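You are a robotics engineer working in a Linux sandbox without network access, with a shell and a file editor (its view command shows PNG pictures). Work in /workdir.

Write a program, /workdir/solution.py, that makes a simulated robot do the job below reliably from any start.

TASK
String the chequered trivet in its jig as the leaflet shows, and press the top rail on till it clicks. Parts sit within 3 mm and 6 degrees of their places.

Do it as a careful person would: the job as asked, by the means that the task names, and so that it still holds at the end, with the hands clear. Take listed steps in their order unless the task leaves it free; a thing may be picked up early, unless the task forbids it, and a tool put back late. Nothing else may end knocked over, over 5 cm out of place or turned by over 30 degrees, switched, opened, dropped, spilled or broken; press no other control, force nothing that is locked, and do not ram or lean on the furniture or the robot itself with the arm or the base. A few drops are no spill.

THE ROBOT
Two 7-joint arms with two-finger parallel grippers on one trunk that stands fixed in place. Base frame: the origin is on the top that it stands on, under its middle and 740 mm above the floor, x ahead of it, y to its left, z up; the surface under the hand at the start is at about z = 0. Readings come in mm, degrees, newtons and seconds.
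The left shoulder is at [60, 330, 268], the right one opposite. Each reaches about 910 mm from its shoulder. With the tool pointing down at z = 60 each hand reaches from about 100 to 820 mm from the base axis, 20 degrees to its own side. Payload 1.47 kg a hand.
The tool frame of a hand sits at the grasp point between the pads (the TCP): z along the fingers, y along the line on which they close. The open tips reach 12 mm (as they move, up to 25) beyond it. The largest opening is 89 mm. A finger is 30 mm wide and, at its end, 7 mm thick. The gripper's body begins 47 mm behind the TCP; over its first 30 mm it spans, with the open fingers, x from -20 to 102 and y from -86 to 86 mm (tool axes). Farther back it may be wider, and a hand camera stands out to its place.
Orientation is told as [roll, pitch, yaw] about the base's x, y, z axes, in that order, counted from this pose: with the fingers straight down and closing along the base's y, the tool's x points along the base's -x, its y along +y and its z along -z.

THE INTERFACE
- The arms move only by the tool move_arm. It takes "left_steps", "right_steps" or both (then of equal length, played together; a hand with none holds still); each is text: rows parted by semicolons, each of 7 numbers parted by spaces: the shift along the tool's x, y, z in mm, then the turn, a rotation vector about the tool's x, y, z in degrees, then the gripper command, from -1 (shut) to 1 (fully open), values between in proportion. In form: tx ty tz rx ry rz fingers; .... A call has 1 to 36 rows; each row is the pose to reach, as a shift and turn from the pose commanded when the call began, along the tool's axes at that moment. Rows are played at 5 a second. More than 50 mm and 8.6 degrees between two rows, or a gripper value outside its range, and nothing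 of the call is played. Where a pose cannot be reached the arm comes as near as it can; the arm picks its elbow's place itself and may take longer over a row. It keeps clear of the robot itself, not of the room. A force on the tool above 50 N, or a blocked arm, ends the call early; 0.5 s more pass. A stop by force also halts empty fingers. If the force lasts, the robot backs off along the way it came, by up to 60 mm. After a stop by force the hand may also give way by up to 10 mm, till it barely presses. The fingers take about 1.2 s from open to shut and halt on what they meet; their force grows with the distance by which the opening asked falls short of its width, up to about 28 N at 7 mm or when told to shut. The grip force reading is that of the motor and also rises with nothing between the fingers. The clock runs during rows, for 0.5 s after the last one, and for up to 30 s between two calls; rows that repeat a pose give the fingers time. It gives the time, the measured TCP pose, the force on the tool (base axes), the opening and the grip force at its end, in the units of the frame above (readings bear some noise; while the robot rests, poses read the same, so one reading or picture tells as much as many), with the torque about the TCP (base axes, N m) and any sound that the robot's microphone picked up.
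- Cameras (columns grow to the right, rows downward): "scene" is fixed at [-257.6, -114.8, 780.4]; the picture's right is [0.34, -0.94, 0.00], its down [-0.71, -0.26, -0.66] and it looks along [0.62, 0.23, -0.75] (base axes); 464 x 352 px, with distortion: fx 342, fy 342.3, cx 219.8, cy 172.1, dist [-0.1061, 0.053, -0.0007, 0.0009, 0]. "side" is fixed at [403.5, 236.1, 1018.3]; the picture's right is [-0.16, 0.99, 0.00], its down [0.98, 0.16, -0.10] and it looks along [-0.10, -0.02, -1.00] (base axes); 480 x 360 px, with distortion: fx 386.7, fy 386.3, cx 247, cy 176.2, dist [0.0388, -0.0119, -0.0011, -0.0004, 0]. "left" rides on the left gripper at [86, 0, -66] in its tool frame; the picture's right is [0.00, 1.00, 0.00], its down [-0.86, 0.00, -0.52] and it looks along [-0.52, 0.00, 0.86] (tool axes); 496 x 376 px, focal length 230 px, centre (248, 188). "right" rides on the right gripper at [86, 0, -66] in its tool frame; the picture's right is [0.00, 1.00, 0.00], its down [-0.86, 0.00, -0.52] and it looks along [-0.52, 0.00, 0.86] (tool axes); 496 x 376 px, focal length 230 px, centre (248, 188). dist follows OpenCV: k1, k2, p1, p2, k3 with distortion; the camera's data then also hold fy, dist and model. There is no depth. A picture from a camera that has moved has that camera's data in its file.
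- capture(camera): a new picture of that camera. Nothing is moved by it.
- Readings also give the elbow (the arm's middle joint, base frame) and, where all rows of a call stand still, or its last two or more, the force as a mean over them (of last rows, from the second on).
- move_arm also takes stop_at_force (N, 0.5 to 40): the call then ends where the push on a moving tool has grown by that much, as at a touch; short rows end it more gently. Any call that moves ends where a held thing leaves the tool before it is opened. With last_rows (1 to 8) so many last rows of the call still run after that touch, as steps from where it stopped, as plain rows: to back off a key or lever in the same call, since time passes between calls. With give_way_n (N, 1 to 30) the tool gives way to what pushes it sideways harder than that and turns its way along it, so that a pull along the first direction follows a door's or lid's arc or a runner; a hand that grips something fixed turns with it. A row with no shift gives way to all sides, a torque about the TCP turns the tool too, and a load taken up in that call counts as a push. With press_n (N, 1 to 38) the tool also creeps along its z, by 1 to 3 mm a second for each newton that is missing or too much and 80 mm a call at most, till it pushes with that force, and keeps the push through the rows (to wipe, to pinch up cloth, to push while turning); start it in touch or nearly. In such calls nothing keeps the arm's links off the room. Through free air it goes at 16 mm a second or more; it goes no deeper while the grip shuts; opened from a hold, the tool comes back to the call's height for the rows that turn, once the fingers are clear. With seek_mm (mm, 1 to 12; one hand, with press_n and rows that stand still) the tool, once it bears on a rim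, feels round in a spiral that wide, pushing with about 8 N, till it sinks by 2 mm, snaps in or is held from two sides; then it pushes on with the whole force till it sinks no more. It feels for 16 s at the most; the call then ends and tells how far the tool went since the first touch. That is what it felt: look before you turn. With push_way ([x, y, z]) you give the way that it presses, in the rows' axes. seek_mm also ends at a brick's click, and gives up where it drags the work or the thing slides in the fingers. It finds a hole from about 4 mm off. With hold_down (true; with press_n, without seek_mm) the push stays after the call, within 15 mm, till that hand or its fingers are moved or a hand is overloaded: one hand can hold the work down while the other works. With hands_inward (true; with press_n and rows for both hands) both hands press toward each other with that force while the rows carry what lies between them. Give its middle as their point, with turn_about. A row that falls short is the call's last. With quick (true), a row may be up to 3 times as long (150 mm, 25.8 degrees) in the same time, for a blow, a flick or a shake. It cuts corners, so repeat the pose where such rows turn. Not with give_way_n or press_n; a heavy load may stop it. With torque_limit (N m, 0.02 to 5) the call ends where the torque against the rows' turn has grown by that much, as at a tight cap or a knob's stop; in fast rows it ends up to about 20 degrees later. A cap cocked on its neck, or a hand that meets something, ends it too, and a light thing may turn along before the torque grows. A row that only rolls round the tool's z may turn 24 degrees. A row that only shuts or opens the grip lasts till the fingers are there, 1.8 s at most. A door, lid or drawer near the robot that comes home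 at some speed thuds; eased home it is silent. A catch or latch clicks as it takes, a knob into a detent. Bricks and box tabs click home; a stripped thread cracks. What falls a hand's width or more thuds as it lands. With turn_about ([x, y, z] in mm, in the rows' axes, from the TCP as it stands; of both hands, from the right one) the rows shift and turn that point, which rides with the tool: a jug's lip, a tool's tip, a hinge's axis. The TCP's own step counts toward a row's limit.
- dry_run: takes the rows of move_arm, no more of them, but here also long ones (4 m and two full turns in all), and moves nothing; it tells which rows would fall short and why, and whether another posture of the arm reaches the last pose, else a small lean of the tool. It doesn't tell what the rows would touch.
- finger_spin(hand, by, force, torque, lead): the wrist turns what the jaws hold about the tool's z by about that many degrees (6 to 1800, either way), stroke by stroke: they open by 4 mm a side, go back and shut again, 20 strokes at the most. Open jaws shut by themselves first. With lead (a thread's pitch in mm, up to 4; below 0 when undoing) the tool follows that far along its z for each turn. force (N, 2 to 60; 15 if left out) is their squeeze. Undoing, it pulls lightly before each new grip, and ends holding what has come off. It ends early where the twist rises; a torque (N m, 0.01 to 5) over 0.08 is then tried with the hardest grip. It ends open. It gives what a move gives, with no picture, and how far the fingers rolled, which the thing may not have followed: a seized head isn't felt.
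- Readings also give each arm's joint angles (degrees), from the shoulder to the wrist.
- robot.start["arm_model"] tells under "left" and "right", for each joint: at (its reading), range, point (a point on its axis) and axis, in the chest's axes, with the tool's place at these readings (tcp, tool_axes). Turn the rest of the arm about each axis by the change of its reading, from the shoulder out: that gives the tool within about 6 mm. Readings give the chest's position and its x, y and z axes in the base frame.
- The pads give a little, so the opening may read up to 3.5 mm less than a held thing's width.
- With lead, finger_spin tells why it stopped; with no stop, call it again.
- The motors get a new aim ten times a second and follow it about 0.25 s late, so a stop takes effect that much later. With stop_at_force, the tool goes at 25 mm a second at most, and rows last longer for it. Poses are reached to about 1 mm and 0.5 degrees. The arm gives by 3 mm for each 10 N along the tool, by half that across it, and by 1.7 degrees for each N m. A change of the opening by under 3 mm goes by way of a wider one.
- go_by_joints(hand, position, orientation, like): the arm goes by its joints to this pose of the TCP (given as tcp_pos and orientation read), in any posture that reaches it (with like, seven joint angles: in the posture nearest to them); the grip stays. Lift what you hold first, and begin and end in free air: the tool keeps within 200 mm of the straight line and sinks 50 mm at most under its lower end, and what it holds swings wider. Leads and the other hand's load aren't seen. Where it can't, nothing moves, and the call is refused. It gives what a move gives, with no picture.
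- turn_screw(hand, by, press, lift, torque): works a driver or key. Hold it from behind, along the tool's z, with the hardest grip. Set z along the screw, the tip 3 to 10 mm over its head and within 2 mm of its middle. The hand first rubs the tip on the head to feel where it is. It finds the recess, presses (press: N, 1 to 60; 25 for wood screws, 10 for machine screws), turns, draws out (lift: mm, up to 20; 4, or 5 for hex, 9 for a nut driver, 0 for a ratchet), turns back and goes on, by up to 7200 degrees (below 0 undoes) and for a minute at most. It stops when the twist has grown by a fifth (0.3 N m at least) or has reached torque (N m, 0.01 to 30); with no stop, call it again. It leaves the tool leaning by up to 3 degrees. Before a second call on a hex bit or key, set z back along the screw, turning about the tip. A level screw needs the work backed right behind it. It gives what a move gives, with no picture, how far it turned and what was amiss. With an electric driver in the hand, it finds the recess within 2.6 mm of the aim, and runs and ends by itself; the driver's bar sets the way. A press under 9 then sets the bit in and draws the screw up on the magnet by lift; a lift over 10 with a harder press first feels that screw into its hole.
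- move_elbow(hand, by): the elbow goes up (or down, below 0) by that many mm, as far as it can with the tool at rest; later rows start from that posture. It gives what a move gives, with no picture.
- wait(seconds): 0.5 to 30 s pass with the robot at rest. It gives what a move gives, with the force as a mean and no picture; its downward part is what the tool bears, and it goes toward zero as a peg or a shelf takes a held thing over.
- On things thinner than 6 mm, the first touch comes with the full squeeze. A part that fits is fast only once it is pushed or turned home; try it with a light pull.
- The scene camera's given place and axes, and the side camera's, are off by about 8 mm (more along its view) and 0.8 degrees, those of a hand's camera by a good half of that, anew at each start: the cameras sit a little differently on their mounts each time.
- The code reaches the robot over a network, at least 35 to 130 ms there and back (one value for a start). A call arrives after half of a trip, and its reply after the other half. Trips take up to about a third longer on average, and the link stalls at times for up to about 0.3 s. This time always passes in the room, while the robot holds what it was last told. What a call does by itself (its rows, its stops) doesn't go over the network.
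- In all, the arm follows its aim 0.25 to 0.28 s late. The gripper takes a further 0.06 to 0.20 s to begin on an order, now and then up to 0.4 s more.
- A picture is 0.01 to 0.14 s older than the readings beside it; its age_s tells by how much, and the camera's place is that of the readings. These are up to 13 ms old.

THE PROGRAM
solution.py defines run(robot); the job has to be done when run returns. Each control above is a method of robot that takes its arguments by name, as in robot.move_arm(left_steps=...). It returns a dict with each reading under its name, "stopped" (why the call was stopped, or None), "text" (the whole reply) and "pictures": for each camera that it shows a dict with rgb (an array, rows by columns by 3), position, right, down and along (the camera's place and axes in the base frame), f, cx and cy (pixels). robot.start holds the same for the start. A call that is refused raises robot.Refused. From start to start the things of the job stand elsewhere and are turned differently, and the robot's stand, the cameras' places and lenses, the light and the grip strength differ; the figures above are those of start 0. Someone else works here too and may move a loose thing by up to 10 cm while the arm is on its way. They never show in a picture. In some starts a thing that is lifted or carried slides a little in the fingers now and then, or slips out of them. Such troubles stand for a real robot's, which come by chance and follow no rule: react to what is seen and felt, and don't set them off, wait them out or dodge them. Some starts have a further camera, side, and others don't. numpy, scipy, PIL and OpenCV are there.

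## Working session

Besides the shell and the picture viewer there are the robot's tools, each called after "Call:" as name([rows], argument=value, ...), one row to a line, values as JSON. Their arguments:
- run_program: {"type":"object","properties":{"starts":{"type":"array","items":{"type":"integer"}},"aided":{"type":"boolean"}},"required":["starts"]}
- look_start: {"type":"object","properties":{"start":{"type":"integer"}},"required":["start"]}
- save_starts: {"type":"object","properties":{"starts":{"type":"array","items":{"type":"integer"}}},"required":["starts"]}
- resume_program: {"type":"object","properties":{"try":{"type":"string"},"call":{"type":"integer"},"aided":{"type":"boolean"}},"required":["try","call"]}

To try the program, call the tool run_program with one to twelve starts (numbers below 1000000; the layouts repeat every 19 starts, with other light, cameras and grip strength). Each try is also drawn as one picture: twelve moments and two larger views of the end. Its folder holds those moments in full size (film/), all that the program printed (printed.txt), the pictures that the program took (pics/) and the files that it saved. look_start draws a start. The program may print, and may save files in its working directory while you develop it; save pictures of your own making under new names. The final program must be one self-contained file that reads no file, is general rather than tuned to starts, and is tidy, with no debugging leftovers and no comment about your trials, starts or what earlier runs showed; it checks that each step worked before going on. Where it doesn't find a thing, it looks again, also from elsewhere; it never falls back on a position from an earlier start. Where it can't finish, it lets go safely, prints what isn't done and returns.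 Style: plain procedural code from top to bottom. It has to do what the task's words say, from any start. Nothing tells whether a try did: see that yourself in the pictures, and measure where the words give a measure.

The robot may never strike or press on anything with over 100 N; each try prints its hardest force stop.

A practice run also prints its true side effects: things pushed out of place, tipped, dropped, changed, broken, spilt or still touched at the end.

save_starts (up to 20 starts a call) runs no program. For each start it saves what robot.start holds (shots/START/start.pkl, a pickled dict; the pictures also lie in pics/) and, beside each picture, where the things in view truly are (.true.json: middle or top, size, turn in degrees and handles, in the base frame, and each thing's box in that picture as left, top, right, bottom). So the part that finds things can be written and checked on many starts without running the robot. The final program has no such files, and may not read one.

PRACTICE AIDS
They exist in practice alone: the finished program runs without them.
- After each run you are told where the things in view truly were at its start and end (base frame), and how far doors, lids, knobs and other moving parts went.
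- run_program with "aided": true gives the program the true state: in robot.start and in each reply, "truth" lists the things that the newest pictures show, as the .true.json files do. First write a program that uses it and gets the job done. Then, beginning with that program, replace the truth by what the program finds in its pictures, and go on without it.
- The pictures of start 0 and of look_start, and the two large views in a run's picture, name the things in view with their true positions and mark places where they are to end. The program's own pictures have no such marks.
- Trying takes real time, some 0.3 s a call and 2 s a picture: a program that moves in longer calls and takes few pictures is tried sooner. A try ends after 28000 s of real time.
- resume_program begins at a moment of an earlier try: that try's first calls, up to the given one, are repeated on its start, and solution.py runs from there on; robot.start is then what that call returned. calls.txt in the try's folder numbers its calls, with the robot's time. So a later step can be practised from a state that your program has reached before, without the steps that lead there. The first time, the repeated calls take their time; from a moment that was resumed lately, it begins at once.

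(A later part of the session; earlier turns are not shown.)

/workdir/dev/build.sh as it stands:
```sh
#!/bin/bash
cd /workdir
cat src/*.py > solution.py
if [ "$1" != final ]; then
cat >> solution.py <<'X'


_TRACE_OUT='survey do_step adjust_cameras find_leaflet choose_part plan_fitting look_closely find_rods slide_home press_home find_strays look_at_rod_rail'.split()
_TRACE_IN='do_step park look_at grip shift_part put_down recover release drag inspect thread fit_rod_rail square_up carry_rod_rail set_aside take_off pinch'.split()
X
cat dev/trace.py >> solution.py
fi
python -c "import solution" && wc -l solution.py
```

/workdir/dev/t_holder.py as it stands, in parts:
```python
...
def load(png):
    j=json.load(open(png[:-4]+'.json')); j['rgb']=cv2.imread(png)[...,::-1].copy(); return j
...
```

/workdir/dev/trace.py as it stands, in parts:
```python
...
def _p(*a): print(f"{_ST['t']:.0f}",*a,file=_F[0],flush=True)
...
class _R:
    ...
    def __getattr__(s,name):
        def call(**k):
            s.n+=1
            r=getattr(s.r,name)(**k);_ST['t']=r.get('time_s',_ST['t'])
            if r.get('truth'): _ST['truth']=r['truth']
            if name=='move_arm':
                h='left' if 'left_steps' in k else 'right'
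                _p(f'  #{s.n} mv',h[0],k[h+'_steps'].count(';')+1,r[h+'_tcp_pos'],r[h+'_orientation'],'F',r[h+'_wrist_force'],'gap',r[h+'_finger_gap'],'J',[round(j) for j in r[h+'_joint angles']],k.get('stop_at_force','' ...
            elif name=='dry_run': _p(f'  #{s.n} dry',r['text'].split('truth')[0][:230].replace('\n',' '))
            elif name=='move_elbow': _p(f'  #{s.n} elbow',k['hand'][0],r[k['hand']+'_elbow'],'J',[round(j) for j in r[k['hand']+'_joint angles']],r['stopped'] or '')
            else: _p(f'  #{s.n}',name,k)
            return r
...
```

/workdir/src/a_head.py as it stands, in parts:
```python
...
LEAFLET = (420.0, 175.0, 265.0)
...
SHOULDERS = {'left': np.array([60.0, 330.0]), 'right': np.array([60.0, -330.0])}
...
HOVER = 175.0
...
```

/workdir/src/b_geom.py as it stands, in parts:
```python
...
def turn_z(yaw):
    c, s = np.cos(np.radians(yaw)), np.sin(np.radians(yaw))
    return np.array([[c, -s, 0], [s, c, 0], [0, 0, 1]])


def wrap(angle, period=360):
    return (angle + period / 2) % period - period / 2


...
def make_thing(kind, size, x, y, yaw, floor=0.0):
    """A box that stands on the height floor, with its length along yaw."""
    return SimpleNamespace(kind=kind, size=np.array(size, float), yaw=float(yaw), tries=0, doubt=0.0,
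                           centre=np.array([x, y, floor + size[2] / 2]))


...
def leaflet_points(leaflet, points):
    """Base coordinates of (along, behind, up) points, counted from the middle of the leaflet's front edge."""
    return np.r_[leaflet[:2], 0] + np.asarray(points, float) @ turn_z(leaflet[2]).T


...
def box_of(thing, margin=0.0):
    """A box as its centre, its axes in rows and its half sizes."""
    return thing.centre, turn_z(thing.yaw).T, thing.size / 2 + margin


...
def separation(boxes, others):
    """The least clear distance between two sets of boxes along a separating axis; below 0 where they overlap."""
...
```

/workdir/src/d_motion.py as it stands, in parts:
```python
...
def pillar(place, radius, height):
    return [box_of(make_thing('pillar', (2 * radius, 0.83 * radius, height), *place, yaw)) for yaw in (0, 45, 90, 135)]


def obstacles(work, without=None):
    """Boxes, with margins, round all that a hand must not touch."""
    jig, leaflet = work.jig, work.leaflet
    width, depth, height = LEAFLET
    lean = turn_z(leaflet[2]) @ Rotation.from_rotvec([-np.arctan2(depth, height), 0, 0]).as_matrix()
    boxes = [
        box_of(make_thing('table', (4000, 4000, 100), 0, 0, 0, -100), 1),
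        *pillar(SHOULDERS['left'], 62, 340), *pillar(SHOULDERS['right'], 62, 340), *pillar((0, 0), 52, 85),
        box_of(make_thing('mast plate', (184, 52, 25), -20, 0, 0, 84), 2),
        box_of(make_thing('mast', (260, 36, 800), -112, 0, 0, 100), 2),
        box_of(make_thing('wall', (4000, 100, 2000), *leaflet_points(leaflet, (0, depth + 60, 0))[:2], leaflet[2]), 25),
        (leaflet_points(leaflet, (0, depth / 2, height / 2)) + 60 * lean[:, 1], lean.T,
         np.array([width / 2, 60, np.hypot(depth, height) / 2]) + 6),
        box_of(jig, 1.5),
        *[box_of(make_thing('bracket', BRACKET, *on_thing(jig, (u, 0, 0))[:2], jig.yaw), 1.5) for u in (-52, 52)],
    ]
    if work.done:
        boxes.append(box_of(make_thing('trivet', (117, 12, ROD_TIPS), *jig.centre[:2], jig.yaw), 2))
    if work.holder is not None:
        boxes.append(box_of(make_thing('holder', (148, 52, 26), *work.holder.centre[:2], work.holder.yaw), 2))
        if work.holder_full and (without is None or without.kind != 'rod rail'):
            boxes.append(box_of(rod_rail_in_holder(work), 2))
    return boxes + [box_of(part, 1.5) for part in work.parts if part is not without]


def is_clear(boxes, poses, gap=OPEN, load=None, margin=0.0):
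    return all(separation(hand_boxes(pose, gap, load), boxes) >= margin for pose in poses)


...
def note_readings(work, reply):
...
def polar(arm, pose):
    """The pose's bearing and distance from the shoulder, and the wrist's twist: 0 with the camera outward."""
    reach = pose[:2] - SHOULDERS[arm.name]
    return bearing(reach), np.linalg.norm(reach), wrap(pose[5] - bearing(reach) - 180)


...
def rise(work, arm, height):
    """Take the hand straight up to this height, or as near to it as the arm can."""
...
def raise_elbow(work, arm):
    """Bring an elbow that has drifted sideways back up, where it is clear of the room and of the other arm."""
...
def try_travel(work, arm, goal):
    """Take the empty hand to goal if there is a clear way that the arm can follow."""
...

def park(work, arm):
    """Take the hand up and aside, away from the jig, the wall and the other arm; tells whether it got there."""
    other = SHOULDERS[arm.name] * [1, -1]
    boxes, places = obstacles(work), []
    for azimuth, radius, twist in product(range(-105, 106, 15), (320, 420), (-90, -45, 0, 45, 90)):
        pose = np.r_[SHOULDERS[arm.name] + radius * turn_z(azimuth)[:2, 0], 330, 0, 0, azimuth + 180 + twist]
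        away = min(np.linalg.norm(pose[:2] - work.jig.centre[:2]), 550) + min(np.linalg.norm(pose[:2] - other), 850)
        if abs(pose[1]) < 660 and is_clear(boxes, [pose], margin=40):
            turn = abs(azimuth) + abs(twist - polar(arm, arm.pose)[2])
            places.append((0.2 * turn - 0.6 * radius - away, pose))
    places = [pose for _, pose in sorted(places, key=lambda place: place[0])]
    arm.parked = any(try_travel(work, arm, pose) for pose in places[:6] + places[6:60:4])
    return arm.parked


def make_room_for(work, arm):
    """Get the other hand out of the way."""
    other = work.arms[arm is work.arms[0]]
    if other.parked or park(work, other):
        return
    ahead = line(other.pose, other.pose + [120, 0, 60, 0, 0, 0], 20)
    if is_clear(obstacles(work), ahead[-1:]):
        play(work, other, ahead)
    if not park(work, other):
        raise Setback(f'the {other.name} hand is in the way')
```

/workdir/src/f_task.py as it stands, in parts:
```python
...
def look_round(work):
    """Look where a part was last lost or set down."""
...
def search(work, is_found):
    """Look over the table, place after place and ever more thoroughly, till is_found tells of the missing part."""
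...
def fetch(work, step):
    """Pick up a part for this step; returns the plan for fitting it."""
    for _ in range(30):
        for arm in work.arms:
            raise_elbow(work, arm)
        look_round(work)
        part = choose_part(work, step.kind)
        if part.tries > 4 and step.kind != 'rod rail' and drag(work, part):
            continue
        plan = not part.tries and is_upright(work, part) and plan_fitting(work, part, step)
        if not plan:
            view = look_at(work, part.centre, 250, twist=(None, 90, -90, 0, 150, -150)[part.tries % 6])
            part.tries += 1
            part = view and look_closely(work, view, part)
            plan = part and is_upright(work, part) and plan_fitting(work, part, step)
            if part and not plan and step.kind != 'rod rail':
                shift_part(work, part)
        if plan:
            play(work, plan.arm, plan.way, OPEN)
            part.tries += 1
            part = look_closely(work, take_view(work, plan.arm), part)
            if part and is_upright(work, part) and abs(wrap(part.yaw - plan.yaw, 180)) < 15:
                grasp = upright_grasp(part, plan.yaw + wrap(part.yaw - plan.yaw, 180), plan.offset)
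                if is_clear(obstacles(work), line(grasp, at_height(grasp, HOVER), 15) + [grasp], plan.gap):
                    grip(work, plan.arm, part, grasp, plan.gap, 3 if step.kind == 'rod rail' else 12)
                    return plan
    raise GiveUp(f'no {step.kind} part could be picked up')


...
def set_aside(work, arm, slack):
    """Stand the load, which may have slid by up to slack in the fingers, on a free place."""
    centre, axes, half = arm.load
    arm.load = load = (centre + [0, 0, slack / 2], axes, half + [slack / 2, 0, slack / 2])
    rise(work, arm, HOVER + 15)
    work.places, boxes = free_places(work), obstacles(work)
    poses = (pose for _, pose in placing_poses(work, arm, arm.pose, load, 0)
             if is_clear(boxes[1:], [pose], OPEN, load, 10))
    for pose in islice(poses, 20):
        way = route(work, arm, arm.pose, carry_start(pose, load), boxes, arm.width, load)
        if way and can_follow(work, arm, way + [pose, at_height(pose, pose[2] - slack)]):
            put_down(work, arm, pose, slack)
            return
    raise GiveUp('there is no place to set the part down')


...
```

```bash
cd /workdir; awk '$1>=715' runs/032_start42/out.txt | grep -v -E "capture|truth" | sed 's/ F \[[^]]*\]//' | cut -c1-200 | awk '/dry/{n++; if(n>3) next} !/dry/{n=0} {print}' | head -70
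```

```text
715   #545 mv l 1 [281.1, -22.6, 186.0] [0.1, 0.0, 90.4] gap 24.5 J [54, -7, 4, 132, 1, 55, -32]   
716   #546 mv l 1 [281.1, -22.6, 185.9] [0.1, 0.0, 90.4] gap 6.9 J [54, -7, 4, 132, 1, 55, -32]   
717   #547 mv l 1 [281.2, -22.6, 185.9] [0.1, 0.0, 90.4] gap 6.9 J [54, -7, 4, 132, 1, 55, -32]   
718   #548 mv l 1 [280.0, -20.5, 187.0] [0.1, 0.0, 90.4] gap 6.9 J [54, -8, 4, 132, 1, 55, -32]   
724   #549 mv l 27 [280.4, -18.9, 110.7] [0.2, -0.1, 90.4] gap 6.9 J [53, 0, 5, 138, 0, 42, -32] 5  
724 >> release left
725   #550 mv l 1 [280.4, -18.9, 110.6] [0.2, -0.1, 90.4] gap 24.0 J [53, 0, 5, 138, 0, 42, -32]   
726   #551 mv l 3 [279.6, -20.2, 176.8] [0.1, 0.0, 90.4] gap 24.0 J [52, -7, 5, 134, 1, 54, -32]   
726 << press_home left <dark 39.0 72.2> = False
726 >> inspect [283.9 -23.6 165.5] 300 (<jig [280.1 -59.4 7.0] y90 h14 m0.00 d0 t0>)
726 >> look_at [283.9 -23.6 0.0] 300
726   #552 dry every row is in reach
727   #553 mv l 3 [282.4, 39.6, 211.6] [-0.2, 20.1, 92.4] gap 24.0 J [54, -31, -8, 153, 13, 42, -49]   
727 << find_strays . <jig [280.1 -59.4 7.0] y90 h14 m0.00 d0 t0> = ()
727 << choose_part dark = <dark [487.3 -322.5 9.7] y138 h19 m0.97 d1017 t0>
727 >> park left
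727   #555 dry every row is in reach
732   #556 mv l 13 [420.9, 542.5, 332.4] [-0.2, 0.2, 164.9] gap 24.0 J [9, -15, -34, 112, -8, 80, -38]   
732   #557 dry every row is in reach
732   #558 dry right hand would fall short: row 30, 31 (row 30: joint 1 at its end (1 is at the shoulder); short by 45.0 mm and 1.0 degrees; another posture of the arm reaches the last pose)
732   #559 dry every row is in reach
732 << plan_fitting <dark [487.3 -322.5 9.7] y138 h19 m0.97 d1017 t0> <dark 39.0 72.2> = None
732 >> look_at [487.3 -322.5 9.7] 250
732   #563 dry every row is in reach
736   #564 mv r 10 [487.6, -261.6, 173.4] [0.0, 20.1, 91.1] gap 23.7 J [166, -39, -128, 94, 132, -80, -39]   
736 << look_closely . <dark [487.3 -322.5 9.7] y138 h19 m0.97 d1017 t1> = <dark [486.6 -323.0 9.7] y138 h19 m0.97 d293 t1>
736   #566 dry every row is in reach
736   #567 dry every row is in reach
736 << plan_fitting <dark [486.6 -323.0 9.7] y138 h19 m0.97 d293 t1> <dark 39.0 72.2> = <plan right yaw 138 gap 24.0>
740   #568 mv r 8 [487.3, -323.8, 174.5] [0.1, -0.2, 137.9] gap 23.7 J [135, -43, -108, 98, 137, -72, -101]   
740 << look_closely . <dark [486.6 -323.0 9.7] y138 h19 m0.97 d293 t2> = <dark [486.9 -323.2 9.7] y138 h19 m0.84 d513 t2>
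740 >> grip right <dark [486.9 -323.2 9.7] y138 h19 m0.84 d513 t2> [486.9 -323.2 28.0 0.0 0.0 138.0] 24.00 12
742   #570 mv r 1 [487.3, -323.8, 174.4] [0.0, -0.3, 137.9] gap 23.7 J [135, -43, -108, 98, 137, -72, -101]   
744   #571 mv r 4 [486.7, -322.0, 74.1] [0.1, -0.3, 137.9] gap 23.7 J [139, -48, -117, 105, 131, -60, -95]   
745   #572 mv r 1 [487.7, -323.1, 75.4] [-0.3, 0.1, 138.4] gap 23.7 J [139, -48, -116, 106, 130, -60, -96]   
747   #574 mv r 10 [486.7, -324.8, 29.1] [-0.2, 0.0, 137.9] gap 23.7 J [142, -50, -121, 107, 127, -55, -93] 8  
749   #575 mv r 1 [486.8, -324.7, 29.1] [-0.2, 0.0, 137.9] gap 12.3 J [142, -50, -121, 107, 127, -55, -93]   
750   #576 mv r 5 [487.5, -323.5, 92.5] [-0.2, -0.1, 137.9] gap 12.3 J [138, -46, -115, 104, 132, -62, -97]   
753   #577 mv r 11 [386.1, -176.9, 164.2] [0.3, 0.0, -159.1] gap 12.3 J [143, -43, -90, 118, 133, -70, -128]   
756   #578 mv r 10 [279.2, -22.5, 164.6] [0.0, -0.1, -89.6] gap 12.3 J [175, -54, -87, 115, 124, -78, -163]   
756 >> thread right <dark 39.0 72.2>
757   #579 mv r 1 [277.9, -22.4, 161.4] [-0.1, 0.0, -89.7] gap 12.3 J [175, -53, -88, 116, 125, -76, -163]   
758   #580 mv r 1 [278.9, -21.3, 162.2] [0.3, 0.4, -90.0] gap 12.3 J [175, -56, -86, 116, 122, -78, -161]   
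759   #581 mv r 1 [282.1, -20.3, 163.9] [0.2, 0.6, -90.2] gap 12.3 J [175, -58, -85, 116, 120, -80, -160]   
760   #582 mv r 1 [283.5, -19.4, 164.9] [0.2, 0.5, -90.1] gap 12.3 J [176, -57, -86, 115, 122, -79, -161]   
762   #583 mv r 1 [281.7, -19.1, 164.3] [0.2, 0.6, -90.1] gap 12.3 J [176, -55, -86, 115, 123, -78, -162]   
764   #584 mv r 9 [283.2, -18.5, 161.9] [0.2, 0.6, -90.1] gap 12.3 J [176, -56, -87, 115, 122, -78, -162] 5  
764 !! find_rods Setback('the right hand did not get there: ')
764 !! thread Setback('the right hand did not get there: ')
764 >> recover
764 >> set_aside right 20
764   #585 dry every row is in reach
765   #586 mv r 2 [283.5, -19.6, 190.0] [0.2, 0.6, -90.1] gap 12.3 J [175, -55, -84, 112, 124, -82, -163]   
765   #587 dry right hand would fall short: row 1, 2, 3, 4, 5, 6, 7, 8, 9 (row 1: joint 1 at its end (1 is at the shoulder); short by 19.0 mm and 4.0 degrees; another posture of the arm reaches the la
765   #588 dry right hand would fall short: row 1, 2, 3, 4, 5, 6, 7, 8 (row 1: joint 1 at its end (1 is at the shoulder); short by 31.0 mm and 5.0 degrees; another posture of the arm reaches the last 
765   #589 dry right hand would fall short: row 1, 2, 3, 4, 5, 6, 7, 8 (row 1: joint 1 at its end (1 is at the shoulder); short by 31.0 mm and 4.0 degrees; another posture of the arm reaches the last 
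765 !! set_aside GiveUp('there is no place to set the part down')
765 !! recover GiveUp('there is no place to set the part down')
765 !! do_step GiveUp('there is no place to set the part down')
765 !! do_step GiveUp('there is no place to set the part down')
765 >> recover
765 >> set_aside right 20
765   #607 dry every row is in reach
768   #608 mv r 1 [283.5, -19.5, 189.7] [0.2, 0.6, -90.1] gap 12.3 J [175, -55, -84, 112, 124, -82, -163]   
768   #609 dry right hand would fall short: row 1, 2, 3, 4, 5, 6, 7, 8, 9 (row 1: joint 1 at its end (1 is at the shoulder); short by 19.0 mm and 4.0 degrees; another posture of the arm reaches the la
768   #610 dry right hand would fall short: row 1, 2, 3, 4, 5, 6, 7, 8 (row 1: joint 1 at its end (1 is at the shoulder); short by 31.0 mm and 5.0 degrees; another posture of the arm reaches the last 
768   #611 dry right hand would fall short: row 1, 2, 3, 4, 5, 6, 7, 8 (row 1: joint 1 at its end (1 is at the shoulder); short by 31.0 mm and 4.0 degrees; another posture of the arm reaches the last 
768 !! set_aside GiveUp('there is no place to set the part down')
768 !! recover GiveUp('there is no place to set the part down')
773   #629 mv r 21 [282.3, -18.8, 151.8] [0.6, 1.0, -90.2] gap 12.3 J [175, -55, -88, 117, 122, -76, -161] 3 TOUCH 
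```

```bash
cd /workdir && python - <<'E'
import pickle,numpy as np
s=pickle.load(open('shots/0/start.pkl','rb'))
for a in ('left','right'):
    m=s['arm_model'][a]
    print(a,{k:(np.round(v,2).tolist() if not isinstance(v,str) else v) for k,v in m.items()})
E
for s in 40 44; do echo == $s; grep -n -B7 "did not get there" runs/032_start$s/out.txt | grep -v capture | sed 's/ F \[[^]]*\]//' | cut -c1-180 | head -9; done
```

```text
== 40
238-240 << look_closely . <pale [107.1 183.0 19.5] y79 h39 m0.97 d843 t1> = <pale [109.0 179.5 19.5] y80 h39 m0.88 d408 t1>
239-240 << plan_fitting <pale [109.0 179.5 19.5] y80 h39 m0.88 d408 t1> <pale 48.75 33.4> = None
240-240 >> shift_part <pale [109.0 179.5 19.5] y80 h39 m0.88 d408 t1>
241-240   #155 dry every row is in reach
242-240   #156 dry every row is in reach
243-244   #157 mv r 8 [255.9, 158.6, 176.9] [-0.2, 16.6, -88.5] gap 20.4 J [55, 5, 11, 125, 11, 36, -33]   
244-246   #158 mv r 7 [121.3, 172.8, 104.8] [-0.2, 15.0, -100.1] gap 20.4 J [73, 10, 10, 133, -6, 23, 8]   
245:246 !! shift_part Setback('the right hand did not get there: ')
== 44
734-685 << look_closely . <dark [281.3 -255.2 9.7] y104 h19 m0.94 d979 t1> = <dark [279.9 -254.4 9.7] y104 h19 m0.92 d369 t1>
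735-685 >> grip right <dark [279.9 -254.4 9.7] y104 h19 m0.92 d369 t1> [279.9 -254.4 28.0 0.0 0.0 283.6] 24.00 12
736-686   #477 mv r 1 [279.8, -253.6, 175.8] [0.2, 0.1, -76.3] gap 24.4 J [-116, 63, 140, 162, -36, 77, -52]   
737-688   #478 mv r 4 [281.8, -253.6, 74.3] [-0.1, -0.1, -76.4] gap 24.4 J [-98, 81, 107, 168, -72, 85, -34]   
738-689   #479 mv r 1 [280.3, -254.2, 74.9] [0.1, -0.1, -76.4] gap 24.4 J [-97, 88, 106, 168, -74, 92, -32]   
740-690   #481 mv r 10 [280.3, -254.8, 70.2] [0.1, -0.1, -76.4] gap 24.4 J [-96, 90, 104, 168, -76, 93, -32] 8  
741:690 !! grip Setback('the right hand did not get there: ')Traceback (most recent call last):
  File "<stdin>", line 5, in <module>
    return _wrapfunc(a, 'round', decimals=decimals, out=out)
    return _wrapit(obj, method, *args, **kwds)
    result = getattr(arr, method)(*args, **kwds)
numpy._core._exceptions._UFuncOutputCastingError: Cannot cast ufunc 'multiply' output from dtype('float64') to dtype('bool') with casting rule 'same_kind'
```

```bash
cd /workdir && python - <<'E'
import pickle,numpy as np,glob,re
s=pickle.load(open('shots/0/start.pkl','rb'))
for a in ('left','right'):
    m=s['arm_model'][a]
    print(a,{k:v for k,v in m.items() if k in('range',)}, list(m.keys()))
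for f in sorted(glob.glob('runs/03[12]_*/out.txt')+glob.glob('runs/023*/out.txt')):
    out=[]
    for h in 'lr':
        J=np.array([eval(re.search(r' J (\[[^]]*\])',l).group(1)) for l in open(f) if f' mv {h} ' in l])
        out.append(f"{h}: n{len(J):3d} start {J[0][[0,2,5]]} |J3|>90 {np.mean(abs(J[:,2])>90):.2f} |J1|>150 {np.mean(abs(J[:,0])>150):.2f} J6<0 {np.mean(J[:,5]<0):.2f}")
    print(f[5:17],*out)
E
```

```text
left {'range': [[-175.0, 175.0], [-116.0, 118.0], [-175.0, 175.0], [-3.0, 181.0], [-175.0, 175.0], [-95.0, 178.0], [-175.0, 175.0]]} ['at', 'range', 'point', 'axis', 'slides', 'tcp', 'tool_axes']
right {'range': [[-175.0, 175.0], [-116.0, 118.0], [-175.0, 175.0], [-3.0, 181.0], [-175.0, 175.0], [-95.0, 178.0], [-175.0, 175.0]]} ['at', 'range', 'point', 'axis', 'slides', 'tcp', 'tool_axes']
023_start194 l: n 85 start [ 28 -18  92] |J3|>90 0.00 |J1|>150 0.00 J6<0 0.00 r: n186 start [ 46 -43  85] |J3|>90 0.00 |J1|>150 0.00 J6<0 0.00
023_start195 l: n155 start [ 24 -17  90] |J3|>90 0.00 |J1|>150 0.00 J6<0 0.00 r: n 89 start [ 25 -24  84] |J3|>90 0.00 |J1|>150 0.00 J6<0 0.00
023_start196 l: n131 start [-58  11  79] |J3|>90 0.00 |J1|>150 0.00 J6<0 0.00 r: n136 start [11 -9 92] |J3|>90 0.01 |J1|>150 0.00 J6<0 0.00
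023_start197 l: n139 start [ 35 -27  94] |J3|>90 0.97 |J1|>150 0.00 J6<0 0.00 r: n172 start [ 44 -43  86] |J3|>90 0.00 |J1|>150 0.00 J6<0 0.00
023_start198 l: n119 start [ 51 -38  94] |J3|>90 0.00 |J1|>150 0.00 J6<0 0.00 r: n193 start [ 24 -16  80] |J3|>90 0.87 |J1|>150 0.00 J6<0 0.00
023_start199 l: n104 start [ 33 -20  92] |J3|>90 0.03 |J1|>150 0.00 J6<0 0.00 r: n192 start [ 45 -51  79] |J3|>90 0.01 |J1|>150 0.00 J6<0 0.00
023_start200 l: n  9 start [ 45 -47  81] |J3|>90 0.00 |J1|>150 0.00 J6<0 0.00 r: n 35 start [ 40 -31  89] |J3|>90 0.00 |J1|>150 0.00 J6<0 0.00
023_start201 l: n139 start [ 19 -21  90] |J3|>90 0.00 |J1|>150 0.00 J6<0 0.00 r: n108 start [ 46 -43  84] |J3|>90 0.00 |J1|>150 0.00 J6<0 0.00
023_start202 l: n239 start [-94  -9  82] |J3|>90 0.00 |J1|>150 0.00 J6<0 0.00 r: n 40 start [39  2 89] |J3|>90 0.15 |J1|>150 0.00 J6<0 0.38
023_start203 l: n 59 start [ 38 -30  95] |J3|>90 0.00 |J1|>150 0.00 J6<0 0.00 r: n 32 start [ 39 -28  84] |J3|>90 0.00 |J1|>150 0.00 J6<0 0.00
031_start204 l: n 65 start [ 43 -31  88] |J3|>90 0.00 |J1|>150 0.00 J6<0 0.00 r: n219 start [ 45 -43  88] |J3|>90 0.04 |J1|>150 0.00 J6<0 0.03
031_start205 l: n178 start [ 29 -21  89] |J3|>90 0.00 |J1|>150 0.00 J6<0 0.00 r: n126 start [ 45 -43  88] |J3|>90 0.52 |J1|>150 0.00 J6<0 0.00
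031_start206 l: n 45 start [30 -8 88] |J3|>90 0.00 |J1|>150 0.00 J6<0 0.00 r: n745 start [ 26 -37 101] |J3|>90 0.52 |J1|>150 0.01 J6<0 0.00
031_start207 l: n168 start [ 37 -32  89] |J3|>90 0.00 |J1|>150 0.00 J6<0 0.00 r: n 90 start [ 46 -43  87] |J3|>90 0.00 |J1|>150 0.00 J6<0 0.00
031_start208 l: n 23 start [ 20 -22  90] |J3|>90 0.00 |J1|>150 0.00 J6<0 0.00 r: n257 start [ 46 -42  90] |J3|>90 0.84 |J1|>150 0.00 J6<0 0.00
031_start209 l: n162 start [ -4 -24  89] |J3|>90 0.00 |J1|>150 0.01 J6<0 0.00 r: n115 start [33 12 93] |J3|>90 0.00 |J1|>150 0.00 J6<0 0.00
031_start210 l: n204 start [ 34 -31  90] |J3|>90 0.00 |J1|>150 0.00 J6<0 0.00 r: n 88 start [ 32 -29  89] |J3|>90 0.00 |J1|>150 0.00 J6<0 0.00
031_start211 l: n122 start [ 20 -21  90] |J3|>90 0.00 |J1|>150 0.00 J6<0 0.00 r: n138 start [ 46 -43  84] |J3|>90 0.00 |J1|>150 0.00 J6<0 0.00
031_start212 l: n175 start [-52   6  79] |J3|>90 0.00 |J1|>150 0.00 J6<0 0.07 r: n 93 start [19 -8 90] |J3|>90 0.00 |J1|>150 0.00 J6<0 0.00
031_start213 l: n 87 start [ 40 -25  93] |J3|>90 0.00 |J1|>150 0.00 J6<0 0.00 r: n182 start [ 46 -43  89] |J3|>90 0.90 |J1|>150 0.02 J6<0 0.00
031_start214 l: n181 start [ 24 -18  90] |J3|>90 0.00 |J1|>150 0.00 J6<0 0.00 r: n 56 start [ 46 -42  83] |J3|>90 0.00 |J1|>150 0.00 J6<0 0.00
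031_start215 l: n137 start [-40  -4  79] |J3|>90 0.00 |J1|>150 0.00 J6<0 0.00 r: n144 start [ 2 -5 91] |J3|>90 0.64 |J1|>150 0.02 J6<0 0.00
032_start40/ l: n204 start [ 35 -31  90] |J3|>90 0.03 |J1|>150 0.00 J6<0 0.00 r: n266 start [ 46 -42  82] |J3|>90 0.02 |J1|>150 0.00 J6<0 0.00
032_start41/ l: n290 start [-35  -9  80] |J3|>90 0.49 |J1|>150 0.00 J6<0 0.05 r: n185 start [ 18 -10  90] |J3|>90 0.10 |J1|>150 0.00 J6<0 0.00
032_start42/ l: n155 start [ 29 -20  92] |J3|>90 0.00 |J1|>150 0.00 J6<0 0.00 r: n249 start [ 56 -50  91] |J3|>90 0.19 |J1|>150 0.16 J6<0 0.35
032_start43/ l: n282 start [ 24 -18  91] |J3|>90 0.98 |J1|>150 0.00 J6<0 0.00 r: n132 start [ 46 -42  83] |J3|>90 0.03 |J1|>150 0.00 J6<0 0.00
032_start44/ l: n266 start [ 37 -39  89] |J3|>90 0.02 |J1|>150 0.00 J6<0 0.00 r: n207 start [10 -8 92] |J3|>90 0.71 |J1|>150 0.01 J6<0 0.00
032_start45/ l: n209 start [ 20 -18  95] |J3|>90 0.00 |J1|>150 0.00 J6<0 0.00 r: n197 start [ 46 -44  84] |J3|>90 0.02 |J1|>150 0.00 J6<0 0.00
032_start46/ l: n142 start [ 12 -15  94] |J3|>90 0.04 |J1|>150 0.01 J6<0 0.06 r: n266 start [ 47 -42  84] |J3|>90 0.89 |J1|>150 0.00 J6<0 0.00
032_start47/ l: n 63 start [-11   9  98] |J3|>90 0.00 |J1|>150 0.00 J6<0 0.10 r: n414 start [ 44 -47  76] |J3|>90 0.01 |J1|>150 0.00 J6<0 0.01
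```

```bash
cd /workdir && grep -E "mv r|elbow r|>> (put_down|park|grip|drag)" runs/032_start42/out.txt | sed 's/ F \[[^]]*\]//' | awk '{print}' | python -c "
import sys,re
L=sys.stdin.readlines()
prev=None
for i,l in enumerate(L):
    m=re.search(r' J (\[[^]]*\])',l)
    if m:
        J=eval(m.group(1))
        if prev and (J[5]<0)!=(prev[5]<0):
            print(''.join(x[:150].rstrip()+'\n' for x in L[max(0,i-5):i+8]));print('--')
        prev=J
" | head -60
```

```text
435   #303 mv r 1 [192.5, 95.0, 45.2] [-0.1, 60.0, -107.5] gap 19.5 J [-24, -42, 112, 155, 175, 47, -134]
438   #304 mv r 9 [194.5, 96.2, 28.7] [0.2, 59.5, -107.2] gap 19.5 J [-9, -79, 115, 154, 175, 52, -94] 4
439   #305 mv r 1 [194.4, 96.2, 28.7] [0.2, 59.5, -107.2] gap 29.1 J [-9, -79, 115, 154, 175, 52, -94]
441   #306 mv r 6 [195.3, 94.9, 175.5] [-0.2, 59.9, -107.5] gap 29.1 J [3, -72, 84, 160, 141, 48, -83]
443   #307 elbow r [-5.6, -327.5, 555.3] J [33, -18, 43, 152, 166, 19, -155]
445   #309 mv r 6 [183.8, 59.6, 209.2] [0.0, 20.1, -107.2] gap 24.0 J [171, -12, -88, 118, 158, -44, -159]
445 >> park right
449   #316 mv r 11 [469.3, -259.3, 270.2] [-0.1, 9.4, -169.4] gap 24.0 J [129, -29, -94, 100, 145, -71, -150]
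452   #317 mv r 10 [357.5, -629.9, 326.9] [-0.1, 0.0, 135.2] gap 24.0 J [93, -35, -107, 77, 147, -91, -154]
455 >> grip left <pale [202.6 123.8 19.5] y163 h39 m0.85 d470 t1> [202.6 123.8 45.0 0.0 0.0 163.5] 24.00 12
486 >> grip left <pale [275.9 313.1 19.5] y66 h39 m0.85 d471 t1> [275.9 313.1 45.0 0.0 0.0 65.9] 24.00 12
516 >> grip left <pale [360.2 -140.1 6.0] y59 h12 m0.74 d648 t1> [365.1 -131.8 32.7 0.0 -30.0 239.3] 28.40 19.40
524 >> put_down left [195.8 94.7 29.2 0.0 60.0 259.0]

--
```

```bash
cd /workdir && cat > solution.py <<'E'
import numpy as np
def run(robot):
    s=robot.start
    def show(r):
        print(r['time_s'],r['right_tcp_pos'],r['right_orientation'],r['right_joint angles'],r['right_elbow'],r.get('stopped'))
    show(s)
    p=s['right_tcp_pos'];o=s['right_orientation']
    az=np.degrees(np.arctan2(p[1]+330,p[0]-60)); t=(o[2]-az-180+180)%360-180
    like=[az,-10,0,110,0,80,-t]
    print(like)
    try:
        r=robot.go_by_joints(hand='right',position=p,orientation=o,like=like)
        show(r);print(r['text'][:600])
    except robot.Refused as e: print('refused',e)
E
```

```text
(no output)
```

Call:
resume_program(try="032_start42", call=317)

```text
start 42: the program ran to its end; ended at 457 s after 1 calls; force stops 0; side effects: none; picture: runs/033_start42/film.png
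truly, at the start (base frame, mm): rod rail middle [329.0, 171.0, 72.0], turned -112.0 degrees; large pale block middle [119.0, -76.0, 19.0], turned -114.0 degrees; large dark block middle [379.0, -259.0, 10.0], turned -65.0 degrees; large pale block middle [394.0, -74.0, 19.0], turned -38.0 degrees; large dark block middle [215.0, -97.0, 10.0], turned -153.0 degrees; large pale block middle [215.0, 75.0, 19.0], turned -162.0 degrees; large dark block middle [318.0, -244.0, 10.0], turned -175.0 degrees; large pale block middle [242.0, 150.0, 19.0], turned -103.0 degrees; large dark block middle [486.0, -323.0, 10.0], turned -42.0 degrees; large pale block middle [355.0, -71.0, 19.0], turned -164.0 degrees; large dark block middle [362.0, -342.0, 10.0], turned -84.0 degrees; large pale block middle [276.0, 313.0, 19.0], turned 67.0 degrees; large dark block middle [405.0, 9.0, 10.0], turned -17.0 degrees; top rail middle [328.0, -443.0, 10.0], turned -79.0 degrees; trivet leaflet middle [572.0, -22.0, 133.0], turned -91.0 degrees; rail holder middle [329.0, 171.0, 13.0], turned -112.0 degrees
truly, at the end (base frame, mm): rod rail middle [280.0, -60.0, 68.0], turned -90.0 degrees; large pale block middle [280.0, -10.0, 52.0], turned -89.0 degrees; large dark block middle [379.0, -259.0, 10.0], turned -65.0 degrees; large pale block middle [280.0, -88.0, 52.0], turned 90.0 degrees; large dark block middle [280.0, -59.0, 43.0], turned -91.0 degrees; large pale block middle [203.0, 123.0, 19.0], turned -18.0 degrees; large dark block middle [318.0, -244.0, 10.0], turned -175.0 degrees; large pale block middle [279.0, -30.0, 52.0], turned -91.0 degrees; large dark block middle [486.0, -323.0, 10.0], turned -42.0 degrees; large pale block middle [280.0, -108.0, 52.0],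 turned -90.0 degrees; large dark block middle [362.0, -342.0, 10.0], turned -84.0 degrees; large pale block middle [276.0, 313.0, 19.0], turned 67.0 degrees; large dark block middle [281.0, -59.0, 62.0], turned -90.0 degrees; top rail middle [328.0, -443.0, 10.0], turned -79.0 degrees; ribbed roller middle [300.0, -845.0, 25.0], turned -90.0 degrees; ribbed roller middle [225.0, -845.0, 25.0], turned -90.0 degrees
451.6 [357.7, -629.8, 327.1] [-0.1, 0.0, 135.2] [92.9, -34.6, -107.1, 76.8, 147.2, -91.3, -153.7] [116.0, -505.6, 502.8] None
[np.float64(-45.201373458660825), -10, 0, 110, 0, 80, np.float64(-0.40137345866082796)]
457.1 [357.7, -630.1, 327.6] [-0.2, -0.1, 135.3] [-41.3, -11.0, -3.6, 112.3, -0.5, 78.8, 0.0] [55.2, -328.9, 563.4] None
time_s: 457.1
left_tcp_pos: [424.3, 540.8, 334.2]
left_orientation: [-0.1, -0.2, 164.9]
left_wrist_force: [1.5, -0.5, -0.1]
left_wrist_torque: [-0.01, 0.01, 0.01]
left_finger_gap: 24.3
left_finger_force: 0.1
left_joint angles: [-13.4, -11.7, -14.8, 111.5, -3.2, 79.9, -42.4]
left_elbow: [50.0, 340.6, 562.7]
right_tcp_pos: [357.7, -630.1, 327.6]
right_orientation: [-0.2, -0.1, 135.3]
right_wrist_force: [-0.6, 0.9, 0.0]
right_wrist_torque: [-0.01, 0.04, 0.02]
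right_finger_gap: 24.0
right_finger_force: 0.0
right_joint angles: [-41.3, -11.0, -3.6, 112.3, -0.5, 78.8, 0.0]
right_elbow: [55.2, -328.9,
```

```bash
cd /workdir && python - <<'E'
import pickle,numpy as np
s=pickle.load(open('shots/0/start.pkl','rb'))
for a in ('left','right'): print(a,s['arm_model'][a]['axis'][0],s['arm_model'][a]['axis'][6])
p='src/d_motion.py'; s=open(p).read()
old=s[s.index("def obstacles("):s.index("        box_of(jig, 1.5),")]
new='''def backdrop(work):
    """Boxes, with margins, round the wall and the leaflet that leans on it."""
    leaflet, (width, depth, height) = work.leaflet, LEAFLET
    lean = turn_z(leaflet[2]) @ Rotation.from_rotvec([-np.arctan2(depth, height), 0, 0]).as_matrix()
    return [
        box_of(make_thing('wall', (4000, 100, 2000), *leaflet_points(leaflet, (0, depth + 60, 0))[:2], leaflet[2]), 25),
        (leaflet_points(leaflet, (0, depth / 2, height / 2)) + 60 * lean[:, 1], lean.T,
         np.array([width / 2, 60, np.hypot(depth, height) / 2]) + 6),
    ]


def obstacles(work, without=None):
    """Boxes, with margins, round all that a hand must not touch."""
    jig = work.jig
    boxes = [
        box_of(make_thing('table', (4000, 4000, 100), 0, 0, 0, -100), 1),
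        *pillar(SHOULDERS['left'], 62, 340), *pillar(SHOULDERS['right'], 62, 340), *pillar((0, 0), 52, 85),
        box_of(make_thing('mast plate', (184, 52, 25), -20, 0, 0, 84), 2),
        box_of(make_thing('mast', (260, 36, 800), -112, 0, 0, 100), 2),
        *backdrop(work),
'''
s=s.replace(old,new)
old=s[s.index("def park("):s.index("def make_room_for(")]
new='''def is_wound(arm):
    """Whether the shoulder or the wrist has turned over, so that its joints soon come to their ends."""
    return max(abs(arm.joints[2]), abs(arm.joints[4])) > 110


def has_free_air(work, pose):
    """Whether the hand has room round this pose to swing into another posture."""
    air = make_thing('air', (560, 560, 400), *pose[:2], work.leaflet[2], pose[2] - 100)
    return separation([box_of(air)], backdrop(work)) > 0


def unwind(work, arm):
    """Bring the arm into its plain posture, with the hand where it is."""
    azimuth, _, twist = polar(arm, arm.pose)
    plain = [float(angle) for angle in (-arm.wrist_sense * azimuth, -15, 0, 120, 0, 80, arm.wrist_sense * twist)]
    try:
        reply = work.robot.go_by_joints(hand=arm.name, position=arm.pose[:3].tolist(),
                                        orientation=wrap(arm.pose[3:]).tolist(), like=plain)
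    except work.robot.Refused:
        return
    note_readings(work, reply)
    if reply['stopped']:
        arm.pose = arm.measured


def park(work, arm):
    """Take the hand up and aside, away from the jig, the wall and the other arm; tells whether it got there."""
    other = SHOULDERS[arm.name] * [1, -1]
    boxes, places = obstacles(work), []
    for azimuth, radius, twist in product(range(-105, 106, 15), (320, 420), (-90, -45, 0, 45, 90)):
        pose = np.r_[SHOULDERS[arm.name] + radius * turn_z(azimuth)[:2, 0], 330, 0, 0, azimuth + 180 + twist]
        away = min(np.linalg.norm(pose[:2] - work.jig.centre[:2]), 550) + min(np.linalg.norm(pose[:2] - other), 850)
        if abs(pose[1]) < 660 and is_clear(boxes, [pose], margin=40):
            turn = abs(azimuth) + abs(twist - polar(arm, arm.pose)[2])
            cramped = is_wound(arm) and not has_free_air(work, pose)
            places.append((0.2 * turn - 0.6 * radius - away + 500 * cramped, pose))
    places = [pose for _, pose in sorted(places, key=lambda place: place[0])]
    arm.parked = any(try_travel(work, arm, pose) for pose in places[:6] + places[6:60:4])
    if arm.parked and is_wound(arm) and has_free_air(work, arm.pose):
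        unwind(work, arm)
    return arm.parked


'''
s=s.replace(old,new)
open(p,'w').write(s)
p='src/f_task.py'; s=open(p).read()
s=s.replace('''            raise_elbow(work, arm)
        look_round(work)
''','''            raise_elbow(work, arm)
            if is_wound(arm) and not arm.parked:
                park(work, arm)
        look_round(work)
''')
s=s.replace('''    rise(work, arm, HOVER + 15)
    work.places''','''    rise(work, arm, HOVER + 15)
    raise_elbow(work, arm)
    work.places''')
open(p,'w').write(s)
p='dev/trace.py'; s=open(p).read()
s=s.replace("            else: _p(f'  #{s.n}',name,k)","            elif name=='go_by_joints': _p(f'  #{s.n} byjoints',k['hand'][0],r[k['hand']+'_tcp_pos'],'J',[round(j) for j in r[k['hand']+'_joint angles']],r['stopped'] or '')\n            else: _p(f'  #{s.n}',name,k)")
open(p,'w').write(s)
E
sed -i 's/take_off pinch/take_off pinch unwind/' dev/build.sh; awk 'length>120' src/*.py
```

```text
left [0.0, 0.0, -1.0] [-0.0003, -0.0001, 1.0]
right [0.0, 0.0, 1.0] [0.0, 0.0001, -1.0]
```

```bash
cd /workdir && dev/build.sh && cat dev/exp_slip.py >> solution.py
```

```text
1546 solution.py
```

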